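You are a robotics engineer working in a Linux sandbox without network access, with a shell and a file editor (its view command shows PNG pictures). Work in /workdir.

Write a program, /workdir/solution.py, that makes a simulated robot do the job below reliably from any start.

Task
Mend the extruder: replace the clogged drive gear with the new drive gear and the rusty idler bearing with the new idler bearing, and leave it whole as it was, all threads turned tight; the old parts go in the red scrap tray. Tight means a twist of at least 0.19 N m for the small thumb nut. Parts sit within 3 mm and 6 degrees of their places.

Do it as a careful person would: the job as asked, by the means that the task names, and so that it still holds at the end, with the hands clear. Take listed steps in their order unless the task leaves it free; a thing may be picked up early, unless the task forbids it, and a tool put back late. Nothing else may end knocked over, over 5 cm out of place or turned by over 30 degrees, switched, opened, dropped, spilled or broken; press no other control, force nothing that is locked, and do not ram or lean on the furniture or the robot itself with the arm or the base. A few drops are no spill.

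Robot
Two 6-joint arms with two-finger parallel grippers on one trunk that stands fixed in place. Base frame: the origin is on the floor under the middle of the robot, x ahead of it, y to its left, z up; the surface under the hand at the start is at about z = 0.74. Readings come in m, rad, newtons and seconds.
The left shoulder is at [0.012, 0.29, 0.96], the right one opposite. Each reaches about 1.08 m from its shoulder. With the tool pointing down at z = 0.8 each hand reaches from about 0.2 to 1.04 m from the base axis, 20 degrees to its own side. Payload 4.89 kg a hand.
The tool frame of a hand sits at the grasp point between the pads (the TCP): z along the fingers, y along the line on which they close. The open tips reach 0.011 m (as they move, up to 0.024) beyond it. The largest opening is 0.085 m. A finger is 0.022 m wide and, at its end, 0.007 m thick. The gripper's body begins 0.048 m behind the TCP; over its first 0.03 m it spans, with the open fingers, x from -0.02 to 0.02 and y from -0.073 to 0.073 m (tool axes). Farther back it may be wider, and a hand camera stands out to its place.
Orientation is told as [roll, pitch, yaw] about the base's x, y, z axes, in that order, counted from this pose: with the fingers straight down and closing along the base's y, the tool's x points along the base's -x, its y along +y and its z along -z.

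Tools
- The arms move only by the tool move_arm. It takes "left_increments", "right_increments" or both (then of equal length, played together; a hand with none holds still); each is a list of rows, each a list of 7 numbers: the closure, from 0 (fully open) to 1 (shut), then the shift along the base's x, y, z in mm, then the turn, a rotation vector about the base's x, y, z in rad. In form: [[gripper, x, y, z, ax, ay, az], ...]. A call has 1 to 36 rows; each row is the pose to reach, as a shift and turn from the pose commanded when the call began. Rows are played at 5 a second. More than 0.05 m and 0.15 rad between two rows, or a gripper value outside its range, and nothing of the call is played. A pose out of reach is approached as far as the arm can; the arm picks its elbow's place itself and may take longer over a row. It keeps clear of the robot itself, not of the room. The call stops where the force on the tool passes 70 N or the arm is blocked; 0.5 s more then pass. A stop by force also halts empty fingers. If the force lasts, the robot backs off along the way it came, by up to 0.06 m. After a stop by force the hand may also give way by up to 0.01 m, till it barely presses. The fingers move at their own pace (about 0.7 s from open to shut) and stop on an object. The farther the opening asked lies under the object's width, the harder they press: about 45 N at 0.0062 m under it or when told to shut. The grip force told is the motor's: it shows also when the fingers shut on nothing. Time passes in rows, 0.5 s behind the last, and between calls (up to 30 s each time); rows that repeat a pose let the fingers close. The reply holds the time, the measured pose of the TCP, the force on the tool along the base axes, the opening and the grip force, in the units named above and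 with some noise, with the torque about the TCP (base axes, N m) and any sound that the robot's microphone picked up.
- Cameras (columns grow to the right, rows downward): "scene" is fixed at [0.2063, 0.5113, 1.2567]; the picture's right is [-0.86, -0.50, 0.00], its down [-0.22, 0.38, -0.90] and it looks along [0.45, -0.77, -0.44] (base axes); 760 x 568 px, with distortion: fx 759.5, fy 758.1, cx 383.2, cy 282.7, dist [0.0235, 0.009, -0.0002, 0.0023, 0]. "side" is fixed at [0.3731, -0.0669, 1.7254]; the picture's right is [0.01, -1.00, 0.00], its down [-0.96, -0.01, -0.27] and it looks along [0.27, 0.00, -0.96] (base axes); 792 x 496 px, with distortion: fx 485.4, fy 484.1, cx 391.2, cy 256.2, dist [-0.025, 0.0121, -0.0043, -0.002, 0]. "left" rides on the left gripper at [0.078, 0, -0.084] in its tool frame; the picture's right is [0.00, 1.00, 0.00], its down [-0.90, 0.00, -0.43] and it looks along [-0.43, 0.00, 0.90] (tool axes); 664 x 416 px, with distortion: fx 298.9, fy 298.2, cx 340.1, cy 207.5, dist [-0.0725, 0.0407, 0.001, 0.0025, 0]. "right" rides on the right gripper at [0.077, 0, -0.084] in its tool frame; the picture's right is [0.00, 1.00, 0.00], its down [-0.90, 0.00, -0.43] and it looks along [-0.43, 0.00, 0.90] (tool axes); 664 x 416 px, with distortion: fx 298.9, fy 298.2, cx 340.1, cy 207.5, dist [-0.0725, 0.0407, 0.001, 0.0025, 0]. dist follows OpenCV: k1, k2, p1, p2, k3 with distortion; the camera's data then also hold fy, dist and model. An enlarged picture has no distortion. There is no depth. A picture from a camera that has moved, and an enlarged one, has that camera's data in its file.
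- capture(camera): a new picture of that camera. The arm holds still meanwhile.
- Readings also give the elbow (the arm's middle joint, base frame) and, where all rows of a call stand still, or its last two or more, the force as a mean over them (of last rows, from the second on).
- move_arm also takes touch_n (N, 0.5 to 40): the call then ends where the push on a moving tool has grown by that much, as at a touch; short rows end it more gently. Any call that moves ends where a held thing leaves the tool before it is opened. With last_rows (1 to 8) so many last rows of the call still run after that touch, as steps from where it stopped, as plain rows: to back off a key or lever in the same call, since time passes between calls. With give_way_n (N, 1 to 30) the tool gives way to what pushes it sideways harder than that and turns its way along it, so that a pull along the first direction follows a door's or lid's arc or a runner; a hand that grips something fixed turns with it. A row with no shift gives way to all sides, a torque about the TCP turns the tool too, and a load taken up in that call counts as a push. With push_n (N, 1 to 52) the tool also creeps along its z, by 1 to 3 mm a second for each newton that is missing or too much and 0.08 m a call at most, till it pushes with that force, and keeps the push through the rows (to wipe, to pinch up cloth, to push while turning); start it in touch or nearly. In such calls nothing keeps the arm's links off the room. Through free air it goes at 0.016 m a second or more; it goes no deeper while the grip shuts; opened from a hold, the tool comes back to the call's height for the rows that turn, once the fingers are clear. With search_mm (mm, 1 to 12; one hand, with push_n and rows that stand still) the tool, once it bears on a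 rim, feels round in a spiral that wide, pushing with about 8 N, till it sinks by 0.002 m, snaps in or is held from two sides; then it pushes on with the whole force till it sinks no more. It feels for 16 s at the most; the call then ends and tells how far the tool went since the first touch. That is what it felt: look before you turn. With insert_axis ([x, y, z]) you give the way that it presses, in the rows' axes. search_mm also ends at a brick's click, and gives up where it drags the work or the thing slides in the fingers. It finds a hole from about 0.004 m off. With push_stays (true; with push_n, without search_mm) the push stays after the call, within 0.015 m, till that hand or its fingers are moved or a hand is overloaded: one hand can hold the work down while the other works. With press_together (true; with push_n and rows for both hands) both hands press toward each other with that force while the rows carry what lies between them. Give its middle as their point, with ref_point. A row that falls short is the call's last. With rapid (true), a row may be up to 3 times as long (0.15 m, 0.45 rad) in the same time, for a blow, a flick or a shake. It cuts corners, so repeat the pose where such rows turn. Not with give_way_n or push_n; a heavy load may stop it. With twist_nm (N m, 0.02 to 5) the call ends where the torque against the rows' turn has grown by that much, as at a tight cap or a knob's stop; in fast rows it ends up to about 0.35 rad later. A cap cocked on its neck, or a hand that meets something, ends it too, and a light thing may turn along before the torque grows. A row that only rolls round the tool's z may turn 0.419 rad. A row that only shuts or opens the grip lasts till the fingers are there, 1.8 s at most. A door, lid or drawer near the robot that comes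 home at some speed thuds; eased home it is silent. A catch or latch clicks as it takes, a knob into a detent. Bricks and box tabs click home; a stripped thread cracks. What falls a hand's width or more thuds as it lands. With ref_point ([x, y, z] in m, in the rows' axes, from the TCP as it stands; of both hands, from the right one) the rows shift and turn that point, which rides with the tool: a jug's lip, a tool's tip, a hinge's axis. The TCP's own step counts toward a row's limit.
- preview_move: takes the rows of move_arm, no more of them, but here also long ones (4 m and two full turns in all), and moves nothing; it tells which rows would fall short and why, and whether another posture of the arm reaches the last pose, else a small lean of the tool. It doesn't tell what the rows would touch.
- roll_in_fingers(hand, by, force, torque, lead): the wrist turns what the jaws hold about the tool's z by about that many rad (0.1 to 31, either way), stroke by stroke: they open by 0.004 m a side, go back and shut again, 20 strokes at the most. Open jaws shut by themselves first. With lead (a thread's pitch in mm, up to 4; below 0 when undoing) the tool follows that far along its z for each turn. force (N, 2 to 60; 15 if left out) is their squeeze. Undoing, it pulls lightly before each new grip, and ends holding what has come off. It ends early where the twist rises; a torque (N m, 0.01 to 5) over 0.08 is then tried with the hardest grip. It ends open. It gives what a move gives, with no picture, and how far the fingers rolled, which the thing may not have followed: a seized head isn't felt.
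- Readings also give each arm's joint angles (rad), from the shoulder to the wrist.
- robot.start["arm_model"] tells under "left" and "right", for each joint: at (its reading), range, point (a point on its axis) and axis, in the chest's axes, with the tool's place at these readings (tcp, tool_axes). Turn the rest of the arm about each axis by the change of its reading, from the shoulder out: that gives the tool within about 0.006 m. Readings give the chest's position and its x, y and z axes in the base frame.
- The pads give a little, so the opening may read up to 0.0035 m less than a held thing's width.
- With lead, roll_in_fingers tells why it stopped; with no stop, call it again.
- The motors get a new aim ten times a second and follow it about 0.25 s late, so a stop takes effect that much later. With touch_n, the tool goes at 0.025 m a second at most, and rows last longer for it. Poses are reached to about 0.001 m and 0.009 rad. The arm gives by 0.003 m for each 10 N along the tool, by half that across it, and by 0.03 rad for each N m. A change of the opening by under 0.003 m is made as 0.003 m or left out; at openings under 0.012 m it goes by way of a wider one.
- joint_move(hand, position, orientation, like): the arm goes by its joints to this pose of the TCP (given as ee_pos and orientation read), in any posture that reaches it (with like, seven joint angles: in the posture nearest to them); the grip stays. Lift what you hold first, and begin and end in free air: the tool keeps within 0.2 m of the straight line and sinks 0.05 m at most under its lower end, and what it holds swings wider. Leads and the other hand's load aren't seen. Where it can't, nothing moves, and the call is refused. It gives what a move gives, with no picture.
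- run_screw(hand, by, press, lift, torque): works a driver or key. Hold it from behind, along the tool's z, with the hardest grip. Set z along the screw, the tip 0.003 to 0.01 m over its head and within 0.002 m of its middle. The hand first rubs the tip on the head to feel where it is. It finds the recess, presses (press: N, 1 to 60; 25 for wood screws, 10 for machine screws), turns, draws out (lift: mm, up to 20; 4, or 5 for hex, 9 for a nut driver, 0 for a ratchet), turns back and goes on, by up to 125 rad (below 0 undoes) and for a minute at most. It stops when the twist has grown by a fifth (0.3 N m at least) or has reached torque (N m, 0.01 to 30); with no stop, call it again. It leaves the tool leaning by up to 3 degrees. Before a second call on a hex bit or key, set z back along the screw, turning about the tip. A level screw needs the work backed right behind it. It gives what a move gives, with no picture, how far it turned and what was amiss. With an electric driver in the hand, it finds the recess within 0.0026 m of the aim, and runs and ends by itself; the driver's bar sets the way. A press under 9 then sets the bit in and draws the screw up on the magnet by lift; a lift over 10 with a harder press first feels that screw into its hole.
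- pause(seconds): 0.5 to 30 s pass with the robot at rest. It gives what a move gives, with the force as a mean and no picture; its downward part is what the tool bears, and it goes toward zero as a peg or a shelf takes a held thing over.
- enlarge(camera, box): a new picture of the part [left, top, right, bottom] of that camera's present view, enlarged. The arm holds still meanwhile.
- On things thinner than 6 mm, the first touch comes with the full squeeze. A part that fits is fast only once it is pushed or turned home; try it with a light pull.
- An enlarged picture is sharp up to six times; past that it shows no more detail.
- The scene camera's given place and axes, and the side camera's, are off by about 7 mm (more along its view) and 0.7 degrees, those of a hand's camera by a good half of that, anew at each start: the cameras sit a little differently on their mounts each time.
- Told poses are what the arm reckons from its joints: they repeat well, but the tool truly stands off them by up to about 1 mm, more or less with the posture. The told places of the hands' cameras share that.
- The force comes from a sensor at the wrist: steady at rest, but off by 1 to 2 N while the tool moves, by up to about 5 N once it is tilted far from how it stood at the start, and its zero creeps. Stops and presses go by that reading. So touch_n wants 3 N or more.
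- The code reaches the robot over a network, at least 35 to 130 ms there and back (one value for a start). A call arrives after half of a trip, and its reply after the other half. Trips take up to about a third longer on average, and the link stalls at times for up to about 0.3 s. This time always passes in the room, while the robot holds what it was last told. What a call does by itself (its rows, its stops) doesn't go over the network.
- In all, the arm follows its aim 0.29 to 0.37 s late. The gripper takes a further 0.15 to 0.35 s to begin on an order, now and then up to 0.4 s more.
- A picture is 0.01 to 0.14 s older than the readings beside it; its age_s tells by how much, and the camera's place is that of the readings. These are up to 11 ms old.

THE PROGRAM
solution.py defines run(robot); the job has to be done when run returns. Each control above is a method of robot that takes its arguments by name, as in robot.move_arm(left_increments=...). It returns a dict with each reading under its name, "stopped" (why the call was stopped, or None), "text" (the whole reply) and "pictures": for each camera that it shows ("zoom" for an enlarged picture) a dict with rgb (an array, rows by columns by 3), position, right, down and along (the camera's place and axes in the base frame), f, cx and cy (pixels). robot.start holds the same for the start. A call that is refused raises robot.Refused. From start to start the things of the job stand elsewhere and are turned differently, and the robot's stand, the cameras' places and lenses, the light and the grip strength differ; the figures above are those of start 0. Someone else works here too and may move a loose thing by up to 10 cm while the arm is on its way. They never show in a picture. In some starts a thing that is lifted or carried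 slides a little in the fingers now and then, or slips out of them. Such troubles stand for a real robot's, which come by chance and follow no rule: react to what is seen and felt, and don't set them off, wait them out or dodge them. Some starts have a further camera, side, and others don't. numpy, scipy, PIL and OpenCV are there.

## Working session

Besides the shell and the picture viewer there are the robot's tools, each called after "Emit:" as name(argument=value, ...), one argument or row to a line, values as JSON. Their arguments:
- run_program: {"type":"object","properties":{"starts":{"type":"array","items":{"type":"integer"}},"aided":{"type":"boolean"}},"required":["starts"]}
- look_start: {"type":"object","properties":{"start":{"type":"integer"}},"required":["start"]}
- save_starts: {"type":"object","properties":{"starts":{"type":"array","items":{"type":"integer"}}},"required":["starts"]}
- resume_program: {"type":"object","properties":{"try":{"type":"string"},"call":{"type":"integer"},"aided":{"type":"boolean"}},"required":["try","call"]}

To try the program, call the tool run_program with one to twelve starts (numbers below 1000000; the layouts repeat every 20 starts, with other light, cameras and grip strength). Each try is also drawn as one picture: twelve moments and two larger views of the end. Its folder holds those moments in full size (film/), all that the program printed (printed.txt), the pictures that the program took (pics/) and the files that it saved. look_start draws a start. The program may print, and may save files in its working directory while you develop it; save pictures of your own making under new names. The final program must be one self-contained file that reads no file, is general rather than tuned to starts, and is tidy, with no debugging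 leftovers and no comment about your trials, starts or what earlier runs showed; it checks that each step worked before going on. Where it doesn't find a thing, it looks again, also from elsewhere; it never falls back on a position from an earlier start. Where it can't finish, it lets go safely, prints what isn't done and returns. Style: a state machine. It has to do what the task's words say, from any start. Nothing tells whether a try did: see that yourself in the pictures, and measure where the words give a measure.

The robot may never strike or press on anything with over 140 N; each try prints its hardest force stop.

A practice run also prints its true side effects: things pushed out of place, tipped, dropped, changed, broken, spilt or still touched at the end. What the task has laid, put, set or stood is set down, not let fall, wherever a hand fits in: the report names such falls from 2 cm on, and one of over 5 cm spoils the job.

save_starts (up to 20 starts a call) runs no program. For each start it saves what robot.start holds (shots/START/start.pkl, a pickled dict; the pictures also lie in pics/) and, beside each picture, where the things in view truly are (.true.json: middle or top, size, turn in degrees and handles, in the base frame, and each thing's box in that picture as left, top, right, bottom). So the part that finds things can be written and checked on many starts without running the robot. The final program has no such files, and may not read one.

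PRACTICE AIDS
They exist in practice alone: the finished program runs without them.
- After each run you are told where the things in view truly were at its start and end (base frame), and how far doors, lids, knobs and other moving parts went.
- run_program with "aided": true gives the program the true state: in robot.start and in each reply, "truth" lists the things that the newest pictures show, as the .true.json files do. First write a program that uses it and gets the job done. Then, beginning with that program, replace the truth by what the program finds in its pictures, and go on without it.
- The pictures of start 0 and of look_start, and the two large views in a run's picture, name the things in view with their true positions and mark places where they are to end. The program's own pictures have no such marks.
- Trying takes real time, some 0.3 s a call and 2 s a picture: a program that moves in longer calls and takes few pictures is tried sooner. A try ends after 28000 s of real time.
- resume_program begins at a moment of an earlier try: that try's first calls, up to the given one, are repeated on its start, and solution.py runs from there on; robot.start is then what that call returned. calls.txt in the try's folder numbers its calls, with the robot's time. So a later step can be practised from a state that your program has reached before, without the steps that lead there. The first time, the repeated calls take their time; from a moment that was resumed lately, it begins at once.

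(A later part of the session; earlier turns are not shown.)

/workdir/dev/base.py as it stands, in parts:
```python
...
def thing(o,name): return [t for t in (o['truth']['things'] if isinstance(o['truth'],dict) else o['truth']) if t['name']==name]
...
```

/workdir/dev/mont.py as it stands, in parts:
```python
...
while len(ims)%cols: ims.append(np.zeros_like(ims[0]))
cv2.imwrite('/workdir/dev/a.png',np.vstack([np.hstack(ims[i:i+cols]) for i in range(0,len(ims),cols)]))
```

Emit:
run_program(
  starts=[105,106,107,108,109,110,111,112,113,114,115,116],
  aided=true,
)

```text
start 105: the program ran to its end; ended at 56 s after 44 calls; force stops 0; side effects: none; picture: runs/018_start105/film.png
truly, at the start (base frame, m): extruder body middle [0.565, 0.036, 0.787], turned -107.0 degrees; new drive gear middle [0.672, 0.113, 0.747], turned 179.0 degrees; new idler bearing middle [0.66, 0.199, 0.749], turned 179.0 degrees; extruder cover middle [0.565, 0.036, 0.807], turned -107.0 degrees; small thumb nut middle [0.576, 0.071, 0.826], turned -107.0 degrees; small thumb nut middle [0.554, 0.0, 0.826], turned -107.0 degrees; clogged drive gear middle [0.568, 0.046, 0.801], turned -107.0 degrees; rusty idler bearing middle [0.562, 0.025, 0.801], turned -107.0 degrees; red scrap tray top [0.607, -0.213, 0.744], turned -83.0 degrees; extruder spares tray middle [0.641, 0.248, 0.744], turned -91.0 degrees; scrap tray middle [0.607, -0.213, 0.752], turned -83.0 degrees
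truly, at the end (base frame, m): extruder body middle [0.565, 0.036, 0.787], turned -107.0 degrees; new drive gear middle [0.672, 0.113, 0.747], turned 179.0 degrees; new idler bearing middle [0.66, 0.199, 0.749], turned 179.0 degrees; extruder cover middle [0.565, 0.036, 0.807], turned -107.0 degrees; small thumb nut middle [0.576, 0.071, 0.826], turned -107.0 degrees; small thumb nut middle [0.554, 0.0, 0.826], turned -107.0 degrees; clogged drive gear middle [0.568, 0.046, 0.801], turned -107.0 degrees; rusty idler bearing middle [0.562, 0.025, 0.801], turned -107.0 degrees; red scrap tray top [0.607, -0.213, 0.744], turned -83.0 degrees; extruder spares tray middle [0.641, 0.248, 0.744], turned -91.0 degrees; scrap tray middle [0.607, -0.213, 0.752], turned -83.0 degrees
ERR left [ 2.8  0.3 -1.5] 
ERR right [ 2.5  0.6 -1.5] 
clock 55.9 real 52.8

start 106: the program ran to its end; ended at 56 s after 44 calls; force stops 0; side effects: none; picture: runs/018_start106/film.png
truly, at the start (base frame, m): extruder body middle [0.474, 0.077, 0.787], turned -70.0 degrees; new drive gear middle [0.623, 0.112, 0.747], turned -5.0 degrees; new idler bearing middle [0.595, 0.393, 0.749], turned -38.0 degrees; extruder cover middle [0.474, 0.077, 0.807], turned -70.0 degrees; small thumb nut middle [0.461, 0.111, 0.826], turned -70.0 degrees; small thumb nut middle [0.487, 0.042, 0.826], turned -70.0 degrees; clogged drive gear middle [0.47, 0.087, 0.801], turned -70.0 degrees; rusty idler bearing middle [0.478, 0.066, 0.801], turned -70.0 degrees; red scrap tray top [0.569, -0.101, 0.744], turned -63.0 degrees; scrap tray middle [0.569, -0.101, 0.752], turned -63.0 degrees; extruder spares tray middle [0.568, 0.344, 0.744], turned -89.0 degrees; leaflet middle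 [0.793, 0.064, 0.873], turned -85.0 degrees
truly, at the end (base frame, m): extruder body middle [0.474, 0.077, 0.787], turned -70.0 degrees; new drive gear middle [0.623, 0.112, 0.747], turned -5.0 degrees; new idler bearing middle [0.595, 0.393, 0.749], turned -38.0 degrees; extruder cover middle [0.474, 0.077, 0.807], turned -70.0 degrees; small thumb nut middle [0.461, 0.111, 0.826], turned -70.0 degrees; small thumb nut middle [0.487, 0.042, 0.826], turned -70.0 degrees; clogged drive gear middle [0.47, 0.087, 0.801], turned -70.0 degrees; rusty idler bearing middle [0.478, 0.066, 0.801], turned -70.0 degrees; red scrap tray top [0.569, -0.101, 0.744], turned -63.0 degrees; extruder spares tray middle [0.568, 0.344, 0.744], turned -89.0 degrees
clock 55.9 real 51.5

start 107: the program ran to its end; ended at 54 s after 44 calls; force stops 0; side effects: none; picture: runs/018_start107/film.png
truly, at the start (base frame, m): extruder body middle [0.628, -0.01, 0.787], turned -51.0 degrees; new drive gear middle [0.658, 0.135, 0.747], turned -49.0 degrees; new idler bearing middle [0.48, 0.215, 0.745], turned 1.0 degrees; extruder cover middle [0.628, -0.01, 0.807], turned -51.0 degrees; small thumb nut middle [0.604, 0.019, 0.826], turned -51.0 degrees; small thumb nut middle [0.651, -0.039, 0.826], turned -51.0 degrees; clogged drive gear middle [0.621, -0.001, 0.801], turned -51.0 degrees; rusty idler bearing middle [0.635, -0.018, 0.801], turned -51.0 degrees; red scrap tray top [0.677, -0.211, 0.744], turned -90.0 degrees; scrap tray middle [0.677, -0.211, 0.752], turned -90.0 degrees; extruder spares tray middle [0.658, 0.298, 0.744], turned -92.0 degrees; leaflet middle [0.881, 0.058, 0.873], turned -93.0 degrees
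truly, at the end (base frame, m): extruder body middle [0.628, -0.01, 0.787], turned -51.0 degrees; new drive gear middle [0.658, 0.135, 0.747], turned -49.0 degrees; new idler bearing middle [0.48, 0.215, 0.745], turned 1.0 degrees; extruder cover middle [0.628, -0.01, 0.807], turned -51.0 degrees; small thumb nut middle [0.604, 0.019, 0.826], turned -51.0 degrees; small thumb nut middle [0.651, -0.039, 0.826], turned -51.0 degrees; clogged drive gear middle [0.621, -0.001, 0.801], turned -51.0 degrees; rusty idler bearing middle [0.635, -0.018, 0.801], turned -51.0 degrees; red scrap tray top [0.677, -0.211, 0.744], turned -90.0 degrees; extruder spares tray middle [0.658, 0.298, 0.744], turned -92.0 degrees; scrap tray middle [0.677, -0.211, 0.752], turned -90.0 degrees
clock 54.1 real 50.2

start 108: the program ran to its end; ended at 55 s after 44 calls; force stops 0; side effects: none; picture: runs/018_start108/film.png
truly, at the start (base frame, m): extruder body middle [0.562, 0.012, 0.787], turned -120.0 degrees; new drive gear middle [0.723, 0.006, 0.747], turned 169.0 degrees; new idler bearing middle [0.622, -0.1, 0.745], turned -160.0 degrees; extruder cover middle [0.562, 0.012, 0.807], turned -120.0 degrees; small thumb nut middle [0.581, 0.044, 0.826], turned -120.0 degrees; small thumb nut middle [0.544, -0.02, 0.826], turned -120.0 degrees; clogged drive gear middle [0.568, 0.022, 0.801], turned -120.0 degrees; rusty idler bearing middle [0.557, 0.003, 0.801], turned -120.0 degrees; red scrap tray top [0.652, -0.274, 0.744], turned -89.0 degrees; scrap tray middle [0.652, -0.274, 0.752], turned -89.0 degrees; extruder spares tray middle [0.677, 0.266, 0.744], turned -109.0 degrees
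truly, at the end (base frame, m): extruder body middle [0.562, 0.012, 0.787], turned -120.0 degrees; new drive gear middle [0.723, 0.006, 0.747], turned 169.0 degrees; new idler bearing middle [0.622, -0.1, 0.745], turned -160.0 degrees; extruder cover middle [0.562, 0.012, 0.807], turned -120.0 degrees; small thumb nut middle [0.581, 0.044, 0.826], turned -120.0 degrees; small thumb nut middle [0.544, -0.02, 0.826], turned -120.0 degrees; clogged drive gear middle [0.568, 0.022, 0.801], turned -120.0 degrees; rusty idler bearing middle [0.557, 0.003, 0.801], turned -120.0 degrees; red scrap tray top [0.652, -0.274, 0.744], turned -89.0 degrees; scrap tray middle [0.652, -0.274, 0.752], turned -89.0 degrees; extruder spares tray middle [0.677, 0.266, 0.744], turned -109.0 degrees
clock 55.0 real 50.2

start 109: the program ran to its end; ended at 57 s after 44 calls; force stops 0; side effects: none; picture: runs/018_start109/film.png
truly, at the start (base frame, m): extruder body middle [0.634, 0.015, 0.787], turned -140.0 degrees; new drive gear middle [0.626, 0.23, 0.751], turned -22.0 degrees; new idler bearing middle [0.463, 0.048, 0.745], turned -83.0 degrees; extruder cover middle [0.634, 0.015, 0.807], turned -140.0 degrees; small thumb nut middle [0.662, 0.039, 0.826], turned -140.0 degrees; small thumb nut middle [0.606, -0.009, 0.826], turned -140.0 degrees; clogged drive gear middle [0.642, 0.022, 0.801], turned -140.0 degrees; rusty idler bearing middle [0.625, 0.008, 0.801], turned -140.0 degrees; red scrap tray top [0.66, -0.27, 0.744], turned -99.0 degrees; extruder spares tray middle [0.688, 0.247, 0.744], turned -77.0 degrees; scrap tray middle [0.66, -0.27, 0.752], turned -99.0 degrees; leaflet middle [0.931, 0.0, 0.873], turned -97.0 degrees
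truly, at the end (base frame, m): extruder body middle [0.634, 0.015, 0.787], turned -140.0 degrees; new drive gear middle [0.626, 0.23, 0.751], turned -22.0 degrees; new idler bearing middle [0.463, 0.048, 0.745], turned -83.0 degrees; extruder cover middle [0.634, 0.015, 0.807], turned -140.0 degrees; small thumb nut middle [0.662, 0.039, 0.826], turned -140.0 degrees; small thumb nut middle [0.606, -0.009, 0.826], turned -140.0 degrees; clogged drive gear middle [0.642, 0.022, 0.801], turned -140.0 degrees; rusty idler bearing middle [0.625, 0.008, 0.801], turned -140.0 degrees; red scrap tray top [0.66, -0.27, 0.744], turned -99.0 degrees; scrap tray middle [0.66, -0.27, 0.752], turned -99.0 degrees; extruder spares tray middle [0.688, 0.247, 0.744], turned -77.0 degrees
clock 57.3 real 53.7

start 110: the program ran to its end; ended at 61 s after 44 calls; force stops 0; side effects: none; picture: runs/018_start110/film.png
truly, at the start (base frame, m): extruder body middle [0.602, -0.018, 0.787], turned -106.0 degrees; new drive gear middle [0.491, -0.138, 0.747], turned 64.0 degrees; new idler bearing middle [0.508, -0.024, 0.745], turned -97.0 degrees; extruder cover middle [0.602, -0.018, 0.807], turned -106.0 degrees; small thumb nut middle [0.612, 0.018, 0.826], turned -106.0 degrees; small thumb nut middle [0.591, -0.053, 0.826], turned -106.0 degrees; clogged drive gear middle [0.605, -0.007, 0.801], turned -106.0 degrees; rusty idler bearing middle [0.599, -0.028, 0.801], turned -106.0 degrees; red scrap tray top [0.58, -0.292, 0.744], turned -108.0 degrees; extruder spares tray middle [0.593, 0.207, 0.744], turned -99.0 degrees; scrap tray middle [0.58, -0.292, 0.752], turned -108.0 degrees; leaflet middle [0.824, -0.085, 0.873], turned -84.0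 degrees
truly, at the end (base frame, m): extruder body middle [0.602, -0.018, 0.787], turned -106.0 degrees; new drive gear middle [0.491, -0.138, 0.747], turned 64.0 degrees; new idler bearing middle [0.508, -0.024, 0.745], turned -97.0 degrees; extruder cover middle [0.602, -0.018, 0.807], turned -106.0 degrees; small thumb nut middle [0.612, 0.018, 0.826], turned -106.0 degrees; small thumb nut middle [0.591, -0.053, 0.826], turned -106.0 degrees; clogged drive gear middle [0.605, -0.007, 0.801], turned -106.0 degrees; rusty idler bearing middle [0.599, -0.028, 0.801], turned -106.0 degrees; red scrap tray top [0.58, -0.292, 0.744], turned -108.0 degrees; scrap tray middle [0.58, -0.292, 0.752], turned -108.0 degrees; extruder spares tray middle [0.593, 0.207, 0.744], turned -99.0 degrees
clock 60.6 real 56.8

start 111: the program ran to its end; ended at 57 s after 44 calls; force stops 0; side effects: none; picture: runs/018_start111/film.png
truly, at the start (base frame, m): extruder body middle [0.599, 0.08, 0.787], turned -98.0 degrees; new drive gear middle [0.73, -0.064, 0.747], turned -64.0 degrees; new idler bearing middle [0.489, 0.118, 0.745], turned -50.0 degrees; extruder cover middle [0.599, 0.08, 0.807], turned -98.0 degrees; small thumb nut middle [0.604, 0.117, 0.826], turned -98.0 degrees; small thumb nut middle [0.594, 0.044, 0.826], turned -98.0 degrees; clogged drive gear middle [0.601, 0.091, 0.801], turned -98.0 degrees; rusty idler bearing middle [0.598, 0.07, 0.801], turned -98.0 degrees; red scrap tray top [0.677, -0.222, 0.744], turned -89.0 degrees; scrap tray middle [0.677, -0.222, 0.752], turned -89.0 degrees; extruder spares tray middle [0.695, 0.321, 0.744], turned -103.0 degrees; leaflet middle [0.943, 0.035, 0.873], turned -93.0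 degrees
truly, at the end (base frame, m): extruder body middle [0.599, 0.08, 0.787], turned -98.0 degrees; new drive gear middle [0.73, -0.064, 0.747], turned -64.0 degrees; new idler bearing middle [0.489, 0.118, 0.745], turned -50.0 degrees; extruder cover middle [0.599, 0.08, 0.807], turned -98.0 degrees; small thumb nut middle [0.604, 0.117, 0.826], turned -98.0 degrees; small thumb nut middle [0.594, 0.044, 0.826], turned -98.0 degrees; clogged drive gear middle [0.601, 0.091, 0.801], turned -98.0 degrees; rusty idler bearing middle [0.598, 0.07, 0.801], turned -98.0 degrees; red scrap tray top [0.677, -0.222, 0.744], turned -89.0 degrees; extruder spares tray middle [0.695, 0.321, 0.744], turned -103.0 degrees; scrap tray middle [0.677, -0.222, 0.752], turned -89.0 degrees
clock 56.8 real 50.9

start 112: the program ran to its end; ended at 64 s after 44 calls; force stops 0; side effects: none; picture: runs/018_start112/film.png
truly, at the start (base frame, m): extruder body middle [0.66, -0.059, 0.787], turned -74.0 degrees; new drive gear middle [0.71, 0.05, 0.747], turned 77.0 degrees; new idler bearing middle [0.651, 0.364, 0.749], turned -167.0 degrees; extruder cover middle [0.66, -0.059, 0.807], turned -74.0 degrees; small thumb nut middle [0.65, -0.023, 0.826], turned -74.0 degrees; small thumb nut middle [0.67, -0.094, 0.826], turned -74.0 degrees; clogged drive gear middle [0.657, -0.048, 0.801], turned -74.0 degrees; rusty idler bearing middle [0.663, -0.069, 0.801], turned -74.0 degrees; red scrap tray top [0.712, -0.269, 0.744], turned -90.0 degrees; scrap tray middle [0.712, -0.269, 0.752], turned -90.0 degrees; extruder spares tray middle [0.65, 0.275, 0.744], turned -110.0 degrees; leaflet middle [0.928, 0.009, 0.873], turned -99.0 degrees
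truly, at the end (base frame, m): extruder body middle [0.66, -0.059, 0.787], turned -74.0 degrees; new drive gear middle [0.71, 0.05, 0.747], turned 77.0 degrees; new idler bearing middle [0.651, 0.364, 0.749], turned -167.0 degrees; extruder cover middle [0.66, -0.059, 0.807], turned -74.0 degrees; small thumb nut middle [0.65, -0.023, 0.826], turned -74.0 degrees; small thumb nut middle [0.67, -0.094, 0.826], turned -74.0 degrees; clogged drive gear middle [0.657, -0.048, 0.801], turned -74.0 degrees; rusty idler bearing middle [0.663, -0.069, 0.801], turned -74.0 degrees; red scrap tray top [0.712, -0.269, 0.744], turned -90.0 degrees; extruder spares tray middle [0.65, 0.275, 0.744], turned -110.0 degrees; scrap tray middle [0.712, -0.269, 0.752], turned -90.0 degrees
clock 63.6 real 57.3

start 113: the program ran to its end; ended at 61 s after 44 calls; force stops 0; side effects: none; picture: runs/018_start113/film.png
truly, at the start (base frame, m): extruder body middle [0.649, -0.019, 0.787], turned -62.0 degrees; new drive gear middle [0.588, 0.256, 0.751], turned -149.0 degrees; new idler bearing middle [0.729, 0.113, 0.745], turned -176.0 degrees; extruder cover middle [0.649, -0.019, 0.807], turned -62.0 degrees; small thumb nut middle [0.631, 0.014, 0.826], turned -62.0 degrees; small thumb nut middle [0.666, -0.052, 0.826], turned -62.0 degrees; clogged drive gear middle [0.643, -0.009, 0.801], turned -62.0 degrees; rusty idler bearing middle [0.654, -0.029, 0.801], turned -62.0 degrees; red scrap tray top [0.675, -0.216, 0.744], turned -112.0 degrees; scrap tray middle [0.675, -0.216, 0.752], turned -112.0 degrees; extruder spares tray middle [0.644, 0.273, 0.744], turned -95.0 degrees; leaflet middle [0.913, 0.015, 0.873], turned -93.0 degrees
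truly, at the end (base frame, m): extruder body middle [0.649, -0.019, 0.787], turned -62.0 degrees; new drive gear middle [0.588, 0.256, 0.751], turned -149.0 degrees; new idler bearing middle [0.729, 0.113, 0.745], turned -176.0 degrees; extruder cover middle [0.649, -0.019, 0.807], turned -62.0 degrees; small thumb nut middle [0.631, 0.014, 0.826], turned -62.0 degrees; small thumb nut middle [0.666, -0.052, 0.826], turned -62.0 degrees; clogged drive gear middle [0.643, -0.009, 0.801], turned -62.0 degrees; rusty idler bearing middle [0.654, -0.029, 0.801], turned -62.0 degrees; red scrap tray top [0.675, -0.216, 0.744], turned -112.0 degrees; extruder spares tray middle [0.644, 0.273, 0.744], turned -95.0 degrees; scrap tray middle [0.675, -0.216, 0.752], turned -112.0 degrees
clock 61.0 real 54.2

start 114: the program ran to its end; ended at 59 s after 44 calls; force stops 0; side effects: none; picture: runs/018_start114/film.png
truly, at the start (base frame, m): extruder body middle [0.575, 0.081, 0.787], turned -105.0 degrees; new drive gear middle [0.455, 0.263, 0.747], turned 68.0 degrees; new idler bearing middle [0.7, 0.036, 0.745], turned 116.0 degrees; extruder cover middle [0.575, 0.081, 0.807], turned -105.0 degrees; small thumb nut middle [0.585, 0.117, 0.826], turned -105.0 degrees; small thumb nut middle [0.566, 0.046, 0.826], turned -105.0 degrees; clogged drive gear middle [0.578, 0.092, 0.801], turned -105.0 degrees; rusty idler bearing middle [0.573, 0.071, 0.801], turned -105.0 degrees; red scrap tray top [0.606, -0.137, 0.744], turned -112.0 degrees; scrap tray middle [0.606, -0.137, 0.752], turned -112.0 degrees; extruder spares tray middle [0.636, 0.304, 0.744], turned -92.0 degrees; leaflet middle [0.888, 0.088, 0.873], turned -92.0 degrees
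truly, at the end (base frame, m): extruder body middle [0.575, 0.081, 0.787], turned -105.0 degrees; new drive gear middle [0.455, 0.263, 0.747], turned 68.0 degrees; new idler bearing middle [0.7, 0.036, 0.745], turned 116.0 degrees; extruder cover middle [0.575, 0.081, 0.807], turned -105.0 degrees; small thumb nut middle [0.585, 0.117, 0.826], turned -105.0 degrees; small thumb nut middle [0.566, 0.046, 0.826], turned -105.0 degrees; clogged drive gear middle [0.578, 0.092, 0.801], turned -105.0 degrees; rusty idler bearing middle [0.573, 0.071, 0.801], turned -105.0 degrees; red scrap tray top [0.606, -0.137, 0.744], turned -112.0 degrees; extruder spares tray middle [0.636, 0.304, 0.744], turned -92.0 degrees
clock 58.8 real 53.0

start 115: the program ran to its end; ended at 59 s after 44 calls; force stops 0; side effects: none; picture: runs/018_start115/film.png
truly, at the start (base frame, m): extruder body middle [0.605, -0.113, 0.787], turned -98.0 degrees; new drive gear middle [0.754, 0.057, 0.747], turned 49.0 degrees; new idler bearing middle [0.497, 0.014, 0.745], turned 57.0 degrees; extruder cover middle [0.605, -0.113, 0.807], turned -98.0 degrees; small thumb nut middle [0.61, -0.077, 0.826], turned -98.0 degrees; small thumb nut middle [0.6, -0.15, 0.826], turned -98.0 degrees; clogged drive gear middle [0.607, -0.102, 0.801], turned -98.0 degrees; rusty idler bearing middle [0.604, -0.124, 0.801], turned -98.0 degrees; red scrap tray top [0.746, -0.274, 0.744], turned -84.0 degrees; extruder spares tray middle [0.725, 0.19, 0.744], turned -90.0 degrees; scrap tray middle [0.746, -0.274, 0.752], turned -84.0 degrees; leaflet middle [0.962, -0.055, 0.873], turned -79.0 degrees
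truly, at the end (base frame, m): extruder body middle [0.605, -0.113, 0.787], turned -98.0 degrees; new drive gear middle [0.754, 0.057, 0.747], turned 49.0 degrees; new idler bearing middle [0.497, 0.014, 0.745], turned 57.0 degrees; extruder cover middle [0.605, -0.113, 0.807], turned -98.0 degrees; small thumb nut middle [0.61, -0.077, 0.826], turned -98.0 degrees; small thumb nut middle [0.6, -0.15, 0.826], turned -98.0 degrees; clogged drive gear middle [0.607, -0.102, 0.801], turned -98.0 degrees; rusty idler bearing middle [0.604, -0.124, 0.801], turned -98.0 degrees; red scrap tray top [0.746, -0.274, 0.744], turned -84.0 degrees; scrap tray middle [0.746, -0.274, 0.752], turned -84.0 degrees
ERR left [ 2.4  1.  -0.4] 
clock 58.5 real 51.7

start 116: the program ran to its end; ended at 57 s after 44 calls; force stops 0; side effects: none; picture: runs/018_start116/film.png
truly, at the start (base frame, m): extruder body middle [0.747, -0.022, 0.787], turned -112.0 degrees; new drive gear middle [0.673, 0.325, 0.751], turned 39.0 degrees; new idler bearing middle [0.718, 0.294, 0.749], turned 130.0 degrees; extruder cover middle [0.747, -0.022, 0.807], turned -112.0 degrees; small thumb nut middle [0.761, 0.013, 0.826], turned -112.0 degrees; small thumb nut middle [0.733, -0.056, 0.826], turned -112.0 degrees; clogged drive gear middle [0.752, -0.011, 0.801], turned -112.0 degrees; rusty idler bearing middle [0.743, -0.032, 0.801], turned -112.0 degrees; red scrap tray top [0.728, -0.24, 0.744], turned -112.0 degrees; extruder spares tray middle [0.737, 0.249, 0.744], turned -82.0 degrees; scrap tray middle [0.728, -0.24, 0.752], turned -112.0 degrees; leaflet middle [0.959, 0.036, 0.873], turned -85.0 degrees
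truly, at the end (base frame, m): extruder body middle [0.747, -0.022, 0.787], turned -112.0 degrees; new drive gear middle [0.673, 0.325, 0.751], turned 39.0 degrees; new idler bearing middle [0.718, 0.294, 0.749], turned 130.0 degrees; extruder cover middle [0.747, -0.022, 0.807], turned -112.0 degrees; small thumb nut middle [0.761, 0.013, 0.826], turned -112.0 degrees; small thumb nut middle [0.733, -0.056, 0.826], turned -112.0 degrees; clogged drive gear middle [0.752, -0.011, 0.801], turned -112.0 degrees; rusty idler bearing middle [0.743, -0.032, 0.801], turned -112.0 degrees; red scrap tray top [0.728, -0.24, 0.744], turned -112.0 degrees; scrap tray middle [0.728, -0.24, 0.752], turned -112.0 degrees; extruder spares tray middle [0.737, 0.249, 0.744], turned -82.0 degrees
clock 57.1 real 54.0
```

```bash
cd /workdir; cat > dev/ds.py <<'E'
import pickle,glob,cv2,numpy as np
def load(f):
    D=pickle.load(open(f,'rb'))
    for d in D:
        d['pic']['rgb']=cv2.imdecode(d['pic'].pop('png'),1)
    return D
def sets(): return {int(f.split('start')[1].split('/')[0]):f for f in sorted(glob.glob('/workdir/runs/01[789]_*/data.pkl'))}
def mont(ims,cols,W,out='/workdir/dev/a.png',labels=None):
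    o=[]
    for i,im in enumerate(ims):
        H=int(W*ims[0].shape[0]/ims[0].shape[1])
        im=cv2.resize(np.ascontiguousarray(im[...,::-1]),(W,H),interpolation=cv2.INTER_AREA)
        if labels: cv2.putText(im,str(labels[i]),(3,12),0,.45,(255,0,255),1)
        o.append(im)
    while len(o)%cols: o.append(np.zeros_like(o[0]))
    cv2.imwrite(out,np.vstack([np.hstack(o[i:i+cols]) for i in range(0,len(o),cols)]))
E
python3 - <<'E'
import sys; sys.path.insert(0,'dev')
from ds import *
ims=[];L=[]
for n,f in list(sets().items())[:8]:
    for d in load(f):
        if d['tag']=='survey' or (d['tag']=='ahead' and d['hand']=='left'): ims.append(d['pic']['rgb']); L.append(f"{n} {d['tag']} {d['hand']}")
mont(ims[:18],3,560,labels=L)
print({k:v for k,v in d['pic'].items() if k!='rgb'})
E
```

```text
{'position': array([ 0.5146, -0.0204,  0.9548]), 'right': array([-0.5621,  0.827 ,  0.0055]), 'down': array([0.7479, 0.5055, 0.4303]), 'along': array([ 0.353 ,  0.246 , -0.9027]), 'f': 482.0, 'cx': 335.9, 'cy': 250.9, 'age_s': 0.031}
```

View /workdir/dev/a.png

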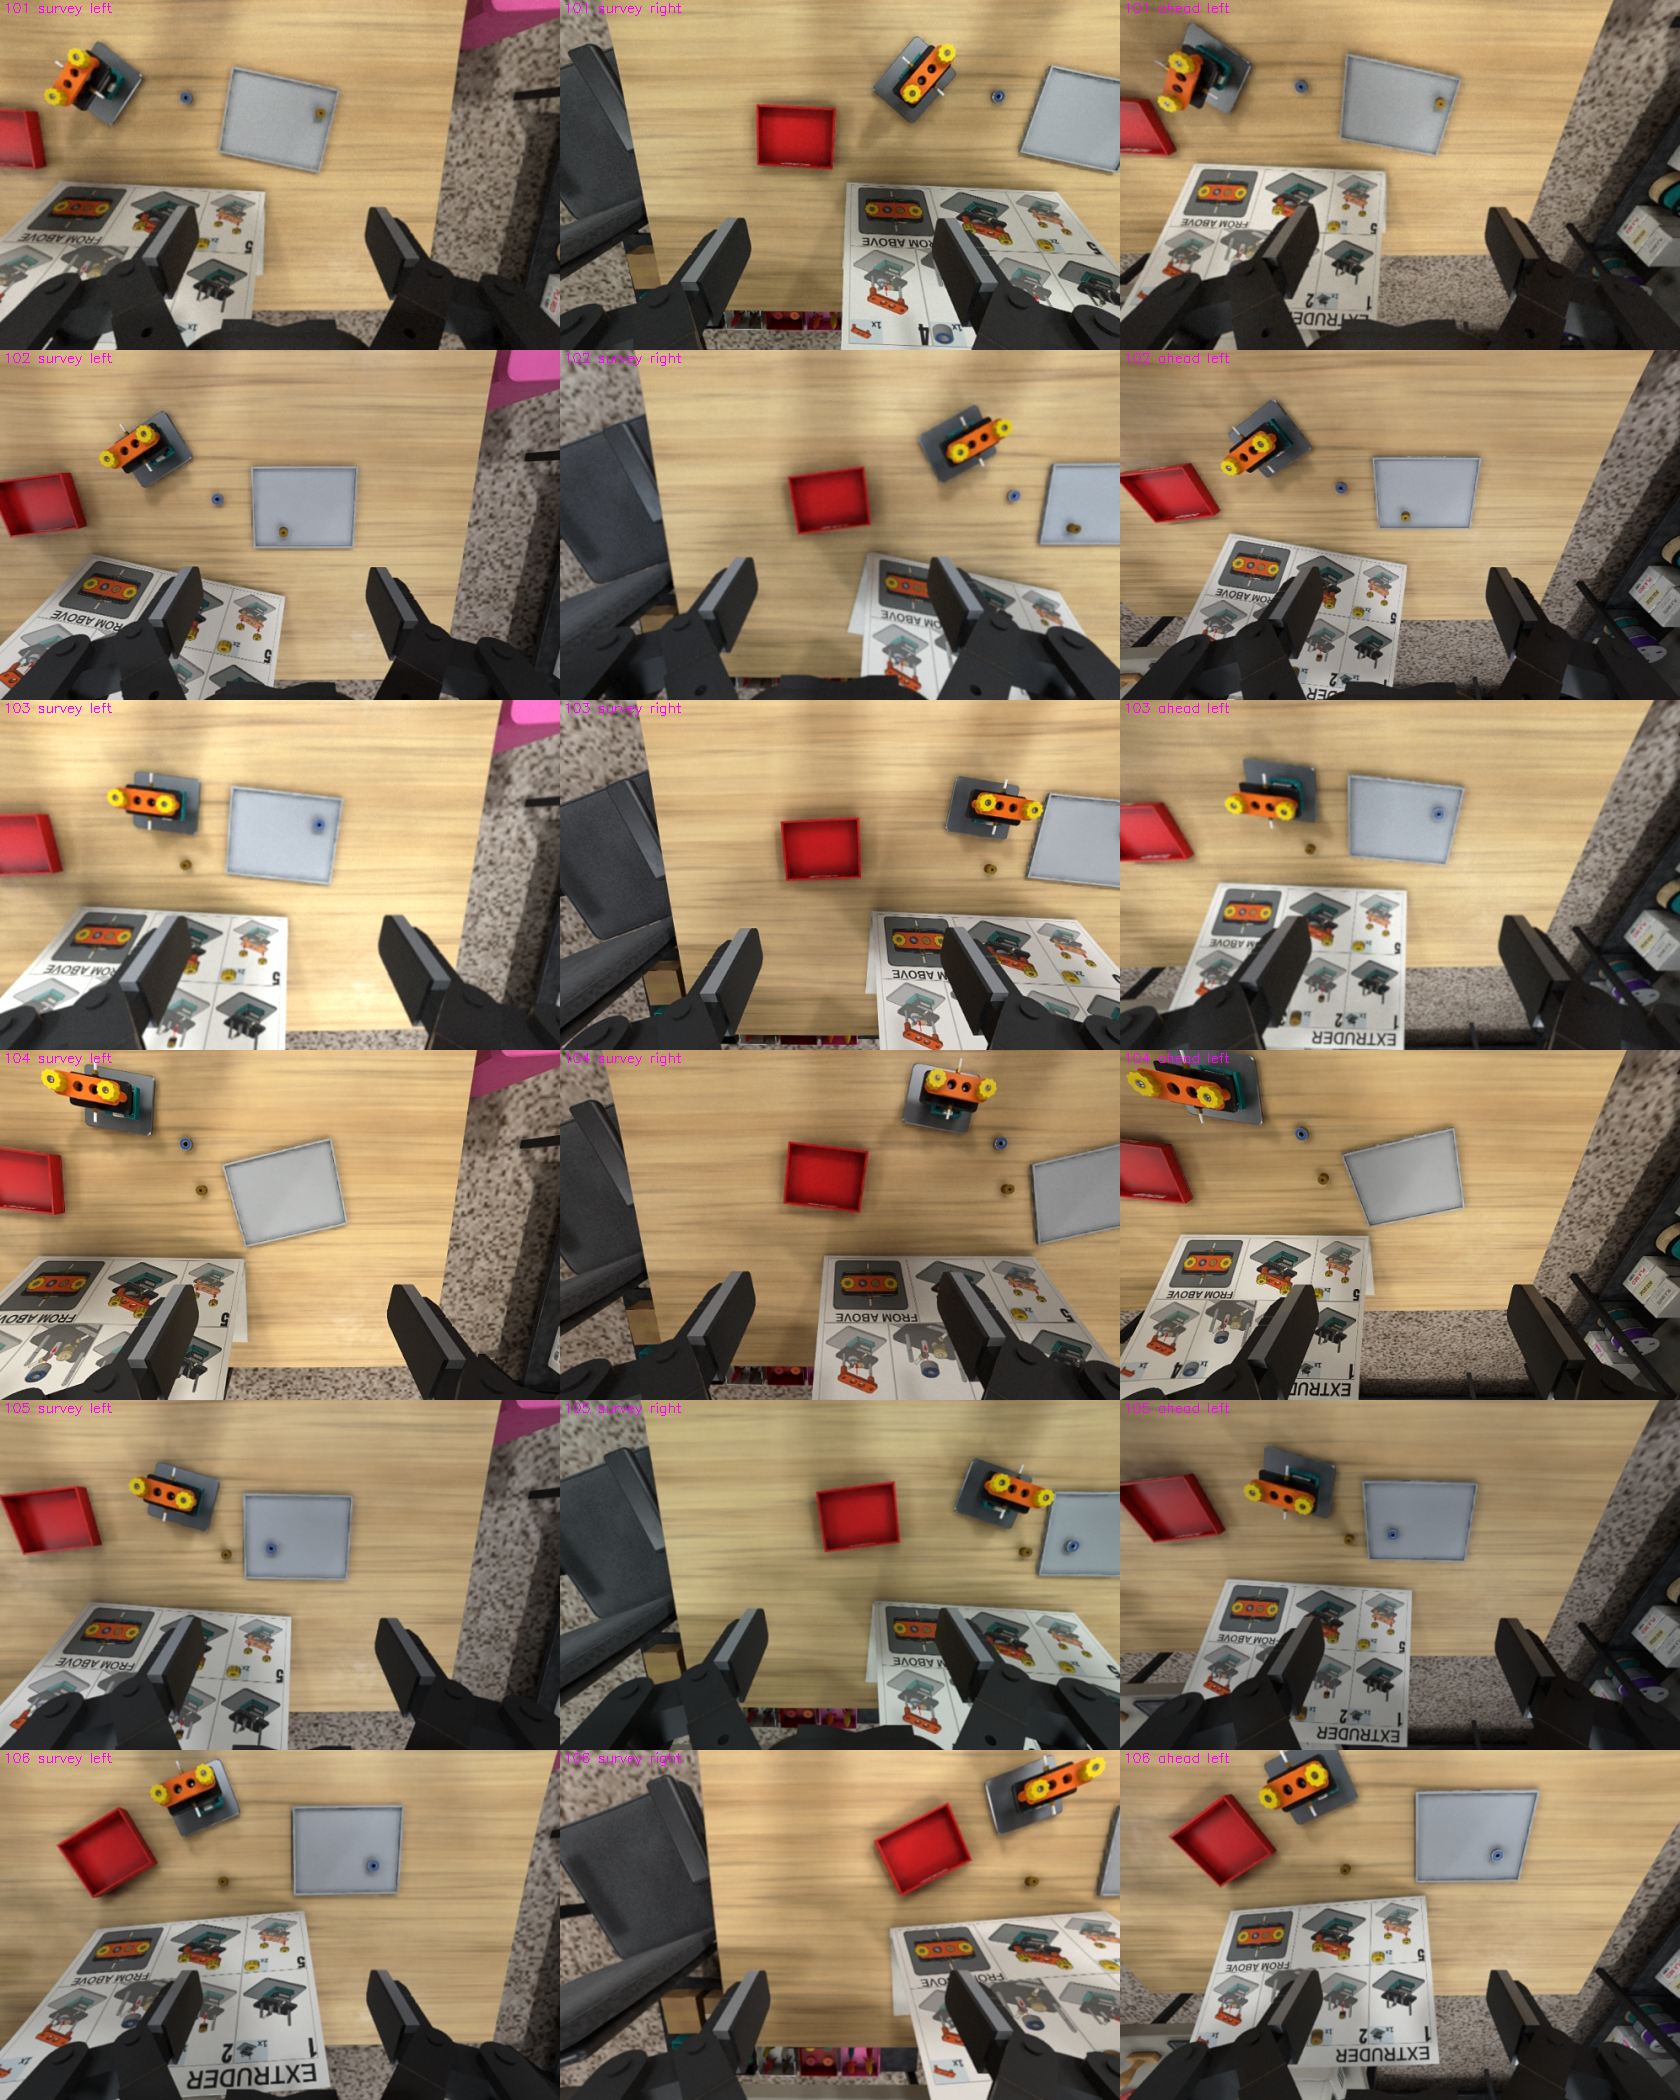

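```bash
cd /workdir; mkdir -p src; cat > src/p0_head.py <<'E'
"""Mend the extruder: swap its drive gear and its idler bearing for the new ones.

Everything is found with the hand cameras, by fitting outline models to the
edges in their pictures.  A state machine (class Job) takes the extruder apart,
swaps the parts and puts it together again, and checks each step as it goes.
Lengths are in metres, angles in radians, forces in newtons.
"""
from collections import namedtuple
from itertools import product

import cv2
import numpy as np
from scipy.spatial.transform import Rotation

MM = 0.001
UP = np.array([0.0, 0.0, 1.0])
TABLE = 0.74


# --------------------------------------------------------------------------
# Poses
# --------------------------------------------------------------------------

def turn(vector):
    return Rotation.from_rotvec(vector).as_matrix()


def turn_vector(matrix):
    return Rotation.from_matrix(matrix).as_rotvec()


def wrap(angle, period=2 * np.pi):
    return (angle + period / 2) % period - period / 2


def heading(angle):
    return np.array([np.cos(angle), np.sin(angle), 0.0])


def norm(vector):
    return np.linalg.norm(vector, axis=-1)


def apart(a, b):
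    """Distance between two points as seen from above."""
    return norm(np.asarray(a)[..., :2] - np.asarray(b)[..., :2])


class Pose:
    """A frame: its origin `at` and its `axes` (columns)."""

    def __init__(self, at, axes=np.eye(3)):
        self.at = np.array(at, float)
        self.axes = axes

    @staticmethod
    def level(at, yaw, pitch=0.0):
        return Pose(at, turn(yaw * UP) @ turn([0.0, pitch, 0.0]))

    @property
    def yaw(self):
        return np.arctan2(-self.axes[0, 1], self.axes[1, 1])

    @property
    def tilt(self):
        return np.arccos(np.clip(self.axes[2, 2], -1.0, 1.0))

    def __call__(self, points):
        return np.asarray(points, float) @ self.axes.T + self.at

    def __mul__(self, other):
        return Pose(self(other.at), self.axes @ other.axes)

    def inverse(self):
        return Pose(-self.axes.T @ self.at, self.axes.T)

    def nudged(self, step):
        """Shifted by step[:3] and turned about its origin by step[3:]."""
        return Pose(self.at + step[:3], turn(step[3:]) @ self.axes)


E
cat > src/p1_shapes.py <<'E'
# --------------------------------------------------------------------------
# Shapes.  Each thing is a set of upright prisms, in a frame at its foot.
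# --------------------------------------------------------------------------

class Prism(namedtuple("Prism", "x y half_x half_y corner low high")):
    """An upright prism on a rectangle with rounded corners."""

    def side_distance(self, points):
        dx = np.abs(points[..., 0] - self.x) - self.half_x + self.corner
        dy = np.abs(points[..., 1] - self.y) - self.half_y + self.corner
        outside = np.hypot(np.maximum(dx, 0), np.maximum(dy, 0))
        return outside + np.minimum(np.maximum(dx, dy), 0) - self.corner

    def distance(self, points):
        side = self.side_distance(points)
        rise = np.maximum(self.low - points[..., 2], points[..., 2] - self.high)
        outside = np.hypot(np.maximum(side, 0), np.maximum(rise, 0))
        return outside + np.minimum(np.maximum(side, rise), 0)

    def hides(self, points, eye, margin):
        """Which points it hides, or nearly hides, from an eye above it."""
        hidden = np.zeros(len(points), bool)
        rise = np.maximum(eye[2] - points[:, 2], MM)
        start = np.maximum(self.low, points[:, 2] + 3 * MM)
        for share in np.linspace(0, 1, 6):
            z = start + share * (self.high - start)
            ray = points + (eye - points) * ((z - points[:, 2]) / rise)[:, None]
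            hidden |= self.side_distance(ray) < margin
        return hidden & (start < self.high)

    def outline(self, step):
        """Points round it, about `step` apart, and their outward normals."""
        points, normals = [], []
        core = np.array([self.half_x, self.half_y]) - self.corner
        corners = core * np.array([[1, 1], [-1, 1], [-1, -1], [1, -1], [1, 1]])
        arc = int(np.ceil(np.pi / 2 * self.corner / step))
        if not core.any():
            arc = max(arc, 6)
        for i in range(4):
            for angle in (i + (np.arange(arc) + 0.5) / max(arc, 1)) * np.pi / 2:
                normals.append(heading(angle))
                points.append(corners[i] + self.corner * normals[-1][:2])
            count = int(round(norm(corners[i + 1] - corners[i]) / step))
            for share in (np.arange(count) + 0.5) / max(count, 1):
                normals.append(heading((i + 1) * np.pi / 2))
                points.append(corners[i] + share * (corners[i + 1] - corners[i])
                              + self.corner * normals[-1][:2])
        return np.array(points) + [self.x, self.y], np.array(normals)


def block(x, y, half_x, half_y, corner, low, high):
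    """A prism, from measures in millimetres."""
    return Prism(*(MM * np.array([x, y, half_x, half_y, corner, low, high], float)))


def rod(x, radius, low, high):
    return block(x, 0, radius, radius, radius, low, high)


def ring(x, radius, height):
    return rod(x, radius, height, height)


class Shape:
    """`edges` are the prisms whose outlines show; `solids` take up room."""

    def __init__(self, edges, solids, step=1.5 * MM):
        self.edges, self.solids, self.step = edges, solids, step
        outlines = [prism.outline(step) for prism in edges]
        counts = [len(points) for points, _ in outlines]
        self.owner = np.repeat(np.arange(len(edges)), counts)
        self.points = np.vstack([points for points, _ in outlines])
        self.normals = np.vstack([normals for _, normals in outlines])
        self.lows = np.repeat([prism.low for prism in edges], counts)
        self.highs = np.repeat([prism.high for prism in edges], counts)

    def silhouette(self, eye):
        """The outline points that an eye sees, their tangents and their numbers."""
        facing = np.sum(self.normals[:, :2] * (eye[:2] - self.points), axis=1) > 0
        points = np.c_[self.points, np.where(facing, self.lows, self.highs)]
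        seen = np.ones(len(points), bool)
        for solid in self.solids:
            own = np.abs(solid.side_distance(points)) < 0.6 * MM
            seen &= own | ~solid.hides(points, eye, 0.8 * MM)
        return points[seen], np.cross(UP, self.normals[seen]), np.flatnonzero(seen)

    def distance(self, points):
        return np.min([solid.distance(points) for solid in self.solids], axis=0)


def finger_length(opening):
    """How far the finger tips reach beyond the grasp point."""
    return np.interp(opening, [0.02, 0.03, 0.04, 0.06, 0.085],
                     [0.024, 0.0234, 0.0224, 0.0189, 0.0108])


def hand_solids(opening):
    """The gripper in the hand frame: z up the fingers, the camera toward -x."""
    gap, tip = opening / 2 / MM, -finger_length(opening) / MM
    solids = [block(0, 0, 20, max(60, gap + 33), 0, tip + 60, 78),
              block(0, 0, 42, 42, 42, 78, 200)]
    for side in (-1, 1):
        solids += [block(0, side * (gap + 3.7), 11, 3.7, 0, tip, tip + 38),
                   block(0, side * (gap + 10), 10, 4.5, 0, tip + 11, tip + 38),
                   block(0, side * (gap + 17), 15, 15, 0, tip + 32, tip + 60)]
    return solids


E
cat > src/p2_vision.py <<'E'
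# --------------------------------------------------------------------------
# Pictures, and fitting shapes to their edges
# --------------------------------------------------------------------------

Fit = namedtuple("Fit", "pose quality")
Match = namedtuple("Match", "view points numbers pixels normals strength scale")


class View:
    """A hand camera's picture.  `mount` is how that camera truly sits against its told place."""

    def __init__(self, picture, hand, opening, mount):
        self.rgb = np.asarray(picture["rgb"], np.float32)
        self.size = np.array(self.rgb.shape[1::-1])
        axes = np.array([picture["right"], picture["down"], picture["along"]], float).T
        self.told = Pose(picture["position"], Rotation.from_matrix(axes).as_matrix())
        self.focal = np.array([picture["f"], picture.get("fy") or picture["f"]])
        self.centre = np.array([picture["cx"], picture["cy"]])
        self.lens = picture.get("dist")
        self.hand, self.opening, self.mount = hand, opening, mount
        self.smooth = cv2.GaussianBlur(self.rgb, (0, 0), 0.8)

    @property
    def camera(self):
        return self.told * self.mount

    def project(self, points, camera=None):
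        local = (camera or self.camera).inverse()(points)
        flat = np.clip(local[..., :2] / np.maximum(local[..., 2:], MM), -1.6, 1.6)
        if self.lens is not None:
            k1, k2, p1, p2, k3 = self.lens
            x, y = flat[..., 0], flat[..., 1]
            r2 = x * x + y * y
            gain = 1 + r2 * (k1 + r2 * (k2 + r2 * k3))
            flat = np.stack([x * gain + 2 * p1 * x * y + p2 * (r2 + 2 * x * x),
                             y * gain + 2 * p2 * x * y + p1 * (r2 + 2 * y * y)], axis=-1)
        return flat * self.focal + self.centre

    def pixel_size(self, point):
        return self.camera.inverse()(point)[..., 2] / self.focal[0]

    def shows(self, points):
        """Which points lie in the picture and are not behind the gripper."""
        pixels = self.project(points)
        seen = np.all((pixels > 3) & (pixels < self.size - 4), axis=-1)
        to_hand = self.hand.inverse()
        for solid in hand_solids(self.opening):
            if solid.low < 0.06:
                seen &= ~solid.hides(to_hand(points), to_hand(self.camera.at), MM)
        return seen

    def colours(self, points):
        return sample(self.smooth, self.project(points))

    def trace(self, shape, pose):
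        """The shape's visible outline: its points, their numbers, pixels and picture normals."""
        points, tangents, numbers = shape.silhouette(pose.inverse()(self.camera.at))
        seen = self.shows(pose(points))
        points, tangents, numbers = points[seen], tangents[seen], numbers[seen]
        pixels = self.project(pose(points))
        along = self.project(pose(points + 0.1 * MM * tangents)) - pixels
        normals = along[:, ::-1] * [-1, 1] / np.maximum(norm(along), 1e-9)[:, None]
        return points, numbers, pixels, normals

    def edge_field(self, blur):
        """Per pixel, the direction (as a double angle) of the edge there, fading out on weak ones."""
        image = cv2.GaussianBlur(self.rgb, (0, 0), blur)
        dx, dy = (cv2.Sobel(image, cv2.CV_32F, i, 1 - i, scale=blur / 8) for i in (1, 0))
        field = np.dstack([(dx * dx - dy * dy).sum(2), (2 * dx * dy).sum(2)])
        return field / ((dx * dx + dy * dy).sum(2, keepdims=True) + 5.0 ** 2)


def sample(image, pixels):
    """The image's values at these pixels, whatever the shape of their array."""
    flat = np.asarray(pixels, np.float32).reshape(-1, 2)
    if not len(flat):
        return np.zeros(pixels.shape[:-1] + image.shape[2:])
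    grid = np.resize(flat, (-(-len(flat) // 1000), 1000, 2))
    values = cv2.remap(image, grid, None, cv2.INTER_LINEAR, borderMode=cv2.BORDER_REPLICATE)
    return values.reshape(grid.size // 2, -1)[:len(flat)].reshape(pixels.shape[:-1] + image.shape[2:])


def slide(view, shape, poses, reach, grain=0.6 * MM):
    """Of these poses, each slid up to `reach` on its level, the one that best lies on edges."""
    scale = view.pixel_size(poses[0].at + UP * shape.highs.mean())
    blur = max(0.9, grain / scale)
    field = view.edge_field(blur)
    steps = np.arange(-reach, reach + 1e-9, blur * scale)
    shifts = np.array([(x, y, 0.0) for x, y in product(steps, steps) if np.hypot(x, y) <= reach])
    best = Fit(poses[0], -1.0)
    for pose in poses:
        points, _, pixels, normals = view.trace(shape, pose)
        if len(points) < 12:
            continue
        some = np.linspace(0, len(points) - 1, min(len(points), 160)).astype(int)
        rates = [(view.project(pose(points[some]) + MM * axis) - pixels[some]) / MM
                 for axis in np.eye(3)[:2]]
        moved = pixels[some] + shifts[:, :1, None] * rates[0] + shifts[:, 1:2, None] * rates[1]
        nx, ny = normals[some].T
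        agreement = np.sum(sample(field, moved) * np.c_[nx * nx - ny * ny, 2 * nx * ny], axis=-1)
        scores = np.mean(np.maximum(agreement, 0) ** 2, axis=1)
        if scores.max() > best.quality:
            best = Fit(Pose(pose.at + shifts[scores.argmax()], pose.axes), scores.max())
    return best


def match(view, shape, pose, reach):
    """For each visible outline point, the likeliest edge across it within about `reach`."""
    points, numbers, pixels, normals = view.trace(shape, pose)
    scale = view.pixel_size(pose.at + UP * shape.highs.mean())
    spread = max(reach / scale, 1.5)
    offsets = np.arange(-np.ceil(2 * spread) - 1, np.ceil(2 * spread) + 1.1, 0.5)
    across = pixels[:, None] + offsets[:, None] * normals[:, None]
    tangents = normals[:, None, ::-1] * [-1, 1]
    profile = sum(sample(view.smooth, across + side * tangents) for side in (-1.5, 0, 1.5)) / 3
    slope = norm(profile[:, 2:] - profile[:, :-2])
    before, middle, after = slope[:, :-2], slope[:, 1:-1], slope[:, 2:]
    merit = np.sqrt(middle) * np.exp(-0.5 * (offsets[2:-2] / spread) ** 2)
    merit *= (middle >= before) & (middle >= after)
    peak = (np.arange(len(points)), merit.argmax(axis=1))
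    bend = np.minimum(before[peak] - 2 * middle[peak] + after[peak], -1e-6)
    found = offsets[2:-2][peak[1]] + np.clip(0.25 * (before[peak] - after[peak]) / bend, -0.5, 0.5)
    strength = np.clip((middle[peak] - 2.5) / 6, 0, 1) * (merit[peak] > 0)
    return Match(view, points, numbers, pixels + found[:, None] * normals, normals, strength, scale)


def misfit(found, pose, mount):
    """How far each outline point lies from its edge, in metres at the thing."""
    pixels = found.view.project(pose(found.points), found.view.told * mount)
    return np.sum((pixels - found.pixels) * found.normals, axis=1) * found.scale


def adjust(matches, pose, mount, doubt, tolerance):
    """Robust least squares for the pose and the mount; `doubt` says how far each of their 12 numbers may stray."""
    free = np.flatnonzero(doubt)
    strength = np.concatenate([found.strength for found in matches])

    def misfits(step):
        return np.concatenate([misfit(found, pose.nudged(step[:6]), mount.nudged(step[6:]))
                               for found in matches])

    step = np.zeros(12)
    for _ in range(4):
        errors = misfits(step)
        rates = np.array([misfits(step + 1e-5 * np.eye(12)[i]) - errors for i in free]).T / 1e-5
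        weights = strength / (1 + (errors / tolerance) ** 2) ** 2 / (0.5 * MM) ** 2
        prior = 1 / np.asarray(doubt)[free] ** 2
        step[free] -= np.linalg.solve(rates.T @ (weights[:, None] * rates) + np.diag(prior),
                                      rates.T @ (weights * errors) + prior * step[free])
    return pose.nudged(step[:6]), mount.nudged(step[6:])


def quality(view, shape, pose):
    """The share of the visible outline that lies on an edge."""
    found = match(view, shape, pose, 0.3 * MM)
    if len(found.points) < max(12, 0.15 * len(shape.points)):
        return 0.0
    close = np.abs(misfit(found, pose, view.mount)) < max(0.25 * MM, 0.8 * found.scale)
    return float(np.mean(close * found.strength))


def refine(views, shape, pose, doubt, reach=1.2 * MM):
    """Settle the shape on the edges that are near it."""
    for share in (1.0, 0.6, 0.4, 0.25, 0.25):
        matches = [match(view, shape, pose, share * reach) for view in views]
        tolerance = max(share * reach, 0.7 * matches[0].scale)
        pose, _ = adjust(matches, pose, views[0].mount, np.r_[doubt, np.zeros(6)], tolerance)
    return Fit(pose, min(quality(view, shape, pose) for view in views))


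E
cat > dev/v1.py <<'E'
import sys; sys.path.insert(0,'/workdir/dev')
from ds import *
for f in ('p0_head','p1_shapes','p2_vision'): exec(open(f'/workdir/src/{f}.py').read())
FLIP=np.diag([-1.,1,-1])
def mkview(d,mount=None): return View(d['pic'],Pose(d['pos'],d['R']@FLIP),d['opening'],mount or Pose([0,0,0]))
def tpose(d,name):
    t=d['truth'][name]; return Pose.level([*t['centre'][:2],t['foot_top_z'][0]],np.radians(t['yaw']))
def draw(v,shape,pose,up=2,gamma=0.75):
    im=cv2.resize((255*(v.rgb/255)**gamma).astype(np.uint8),None,fx=up,fy=up,interpolation=cv2.INTER_CUBIC)
    m=match(v,shape,pose,0.3*MM); e=np.abs(misfit(m,pose,v.mount)); px=v.project(pose(m.points))
    for p,ee,s in zip(px,e,m.strength):
        c=(0,255,0) if ee<max(.25*MM,.8*m.scale) and s>.5 else (255,0,255)
        cv2.circle(im,tuple(np.round(((p+.5)*up-.5)*16).astype(int).tolist()),20,c,-1,cv2.LINE_AA,4)
    return im
E
cat > dev/e1.py <<'E'
exec(open('/workdir/dev/v1.py').read())
PLATE=block(0,0,60,50,8,0,4); DECK=block(0,0,48,23,6,48,54); COV=block(0,0,46,16,9,74,80)
FIT=[block(0,s*33,4.5,11,0,54,65) for s in(-1,1)]+[block(0,s*19.5,4,3.5,0,54,64) for s in(-1,1)]
MOT=block(-11,0,22,22,2,4,48)
NUTS=[rod(s*37,12.5,80,92) for s in(-1,1)]
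SLV=[rod(s*37,6.5,54,74) for s in(-1,1)]
S=Shape([PLATE,DECK,COV]+[ring(s*11,6.5,80) for s in(-1,1)]+[ring(s*37,4.6,92) for s in(-1,1)],[DECK,COV,MOT,block(11,0,22,22,2,4,48)]+FIT+NUTS+SLV)
import time
D=load(sets()[int(sys.argv[1])]); ims=[]
for d in D:
    if d['tag'].startswith('cal') and d['hand']=='right':
        v=mkview(d); p=tpose(d,'extruder body'); t=time.time()
        f=slide(v,S,[Pose.level(p.at,p.yaw+a) for a in(-.02,0,.02)],0.012,grain=1*MM)
        g=refine([v],S,f.pose,[.01,.01,.01,.02,.02,.05],reach=2*MM)
        print(d['tag'],round(f.quality,2),round(g.quality,2),np.round((g.pose.at-p.at)*1000,2),np.round(np.degrees([wrap(g.pose.yaw-p.yaw),g.pose.tilt]),2),round(time.time()-t,2))
        ims.append(draw(v,S,g.pose))
mont(ims[1:],2,900)
E
python3 dev/e1.py 101
```

```text
cal0 0.71 0.63 [-5.85 -1.68  6.  ] [0.59 0.06] 0.19
cal1 0.68 0.55 [-4.55 -1.62  4.43] [0.58 0.23] 0.15
cal2 0.73 0.6 [ 3.31 -1.41  4.04] [0.52 0.54] 0.17
cal3 0.74 0.6 [-4.89  2.4   3.4 ] [0.63 0.86] 0.17
cal4 0.66 0.49 [-4.79  0.31  4.19] [0.61 0.71] 0.18
```

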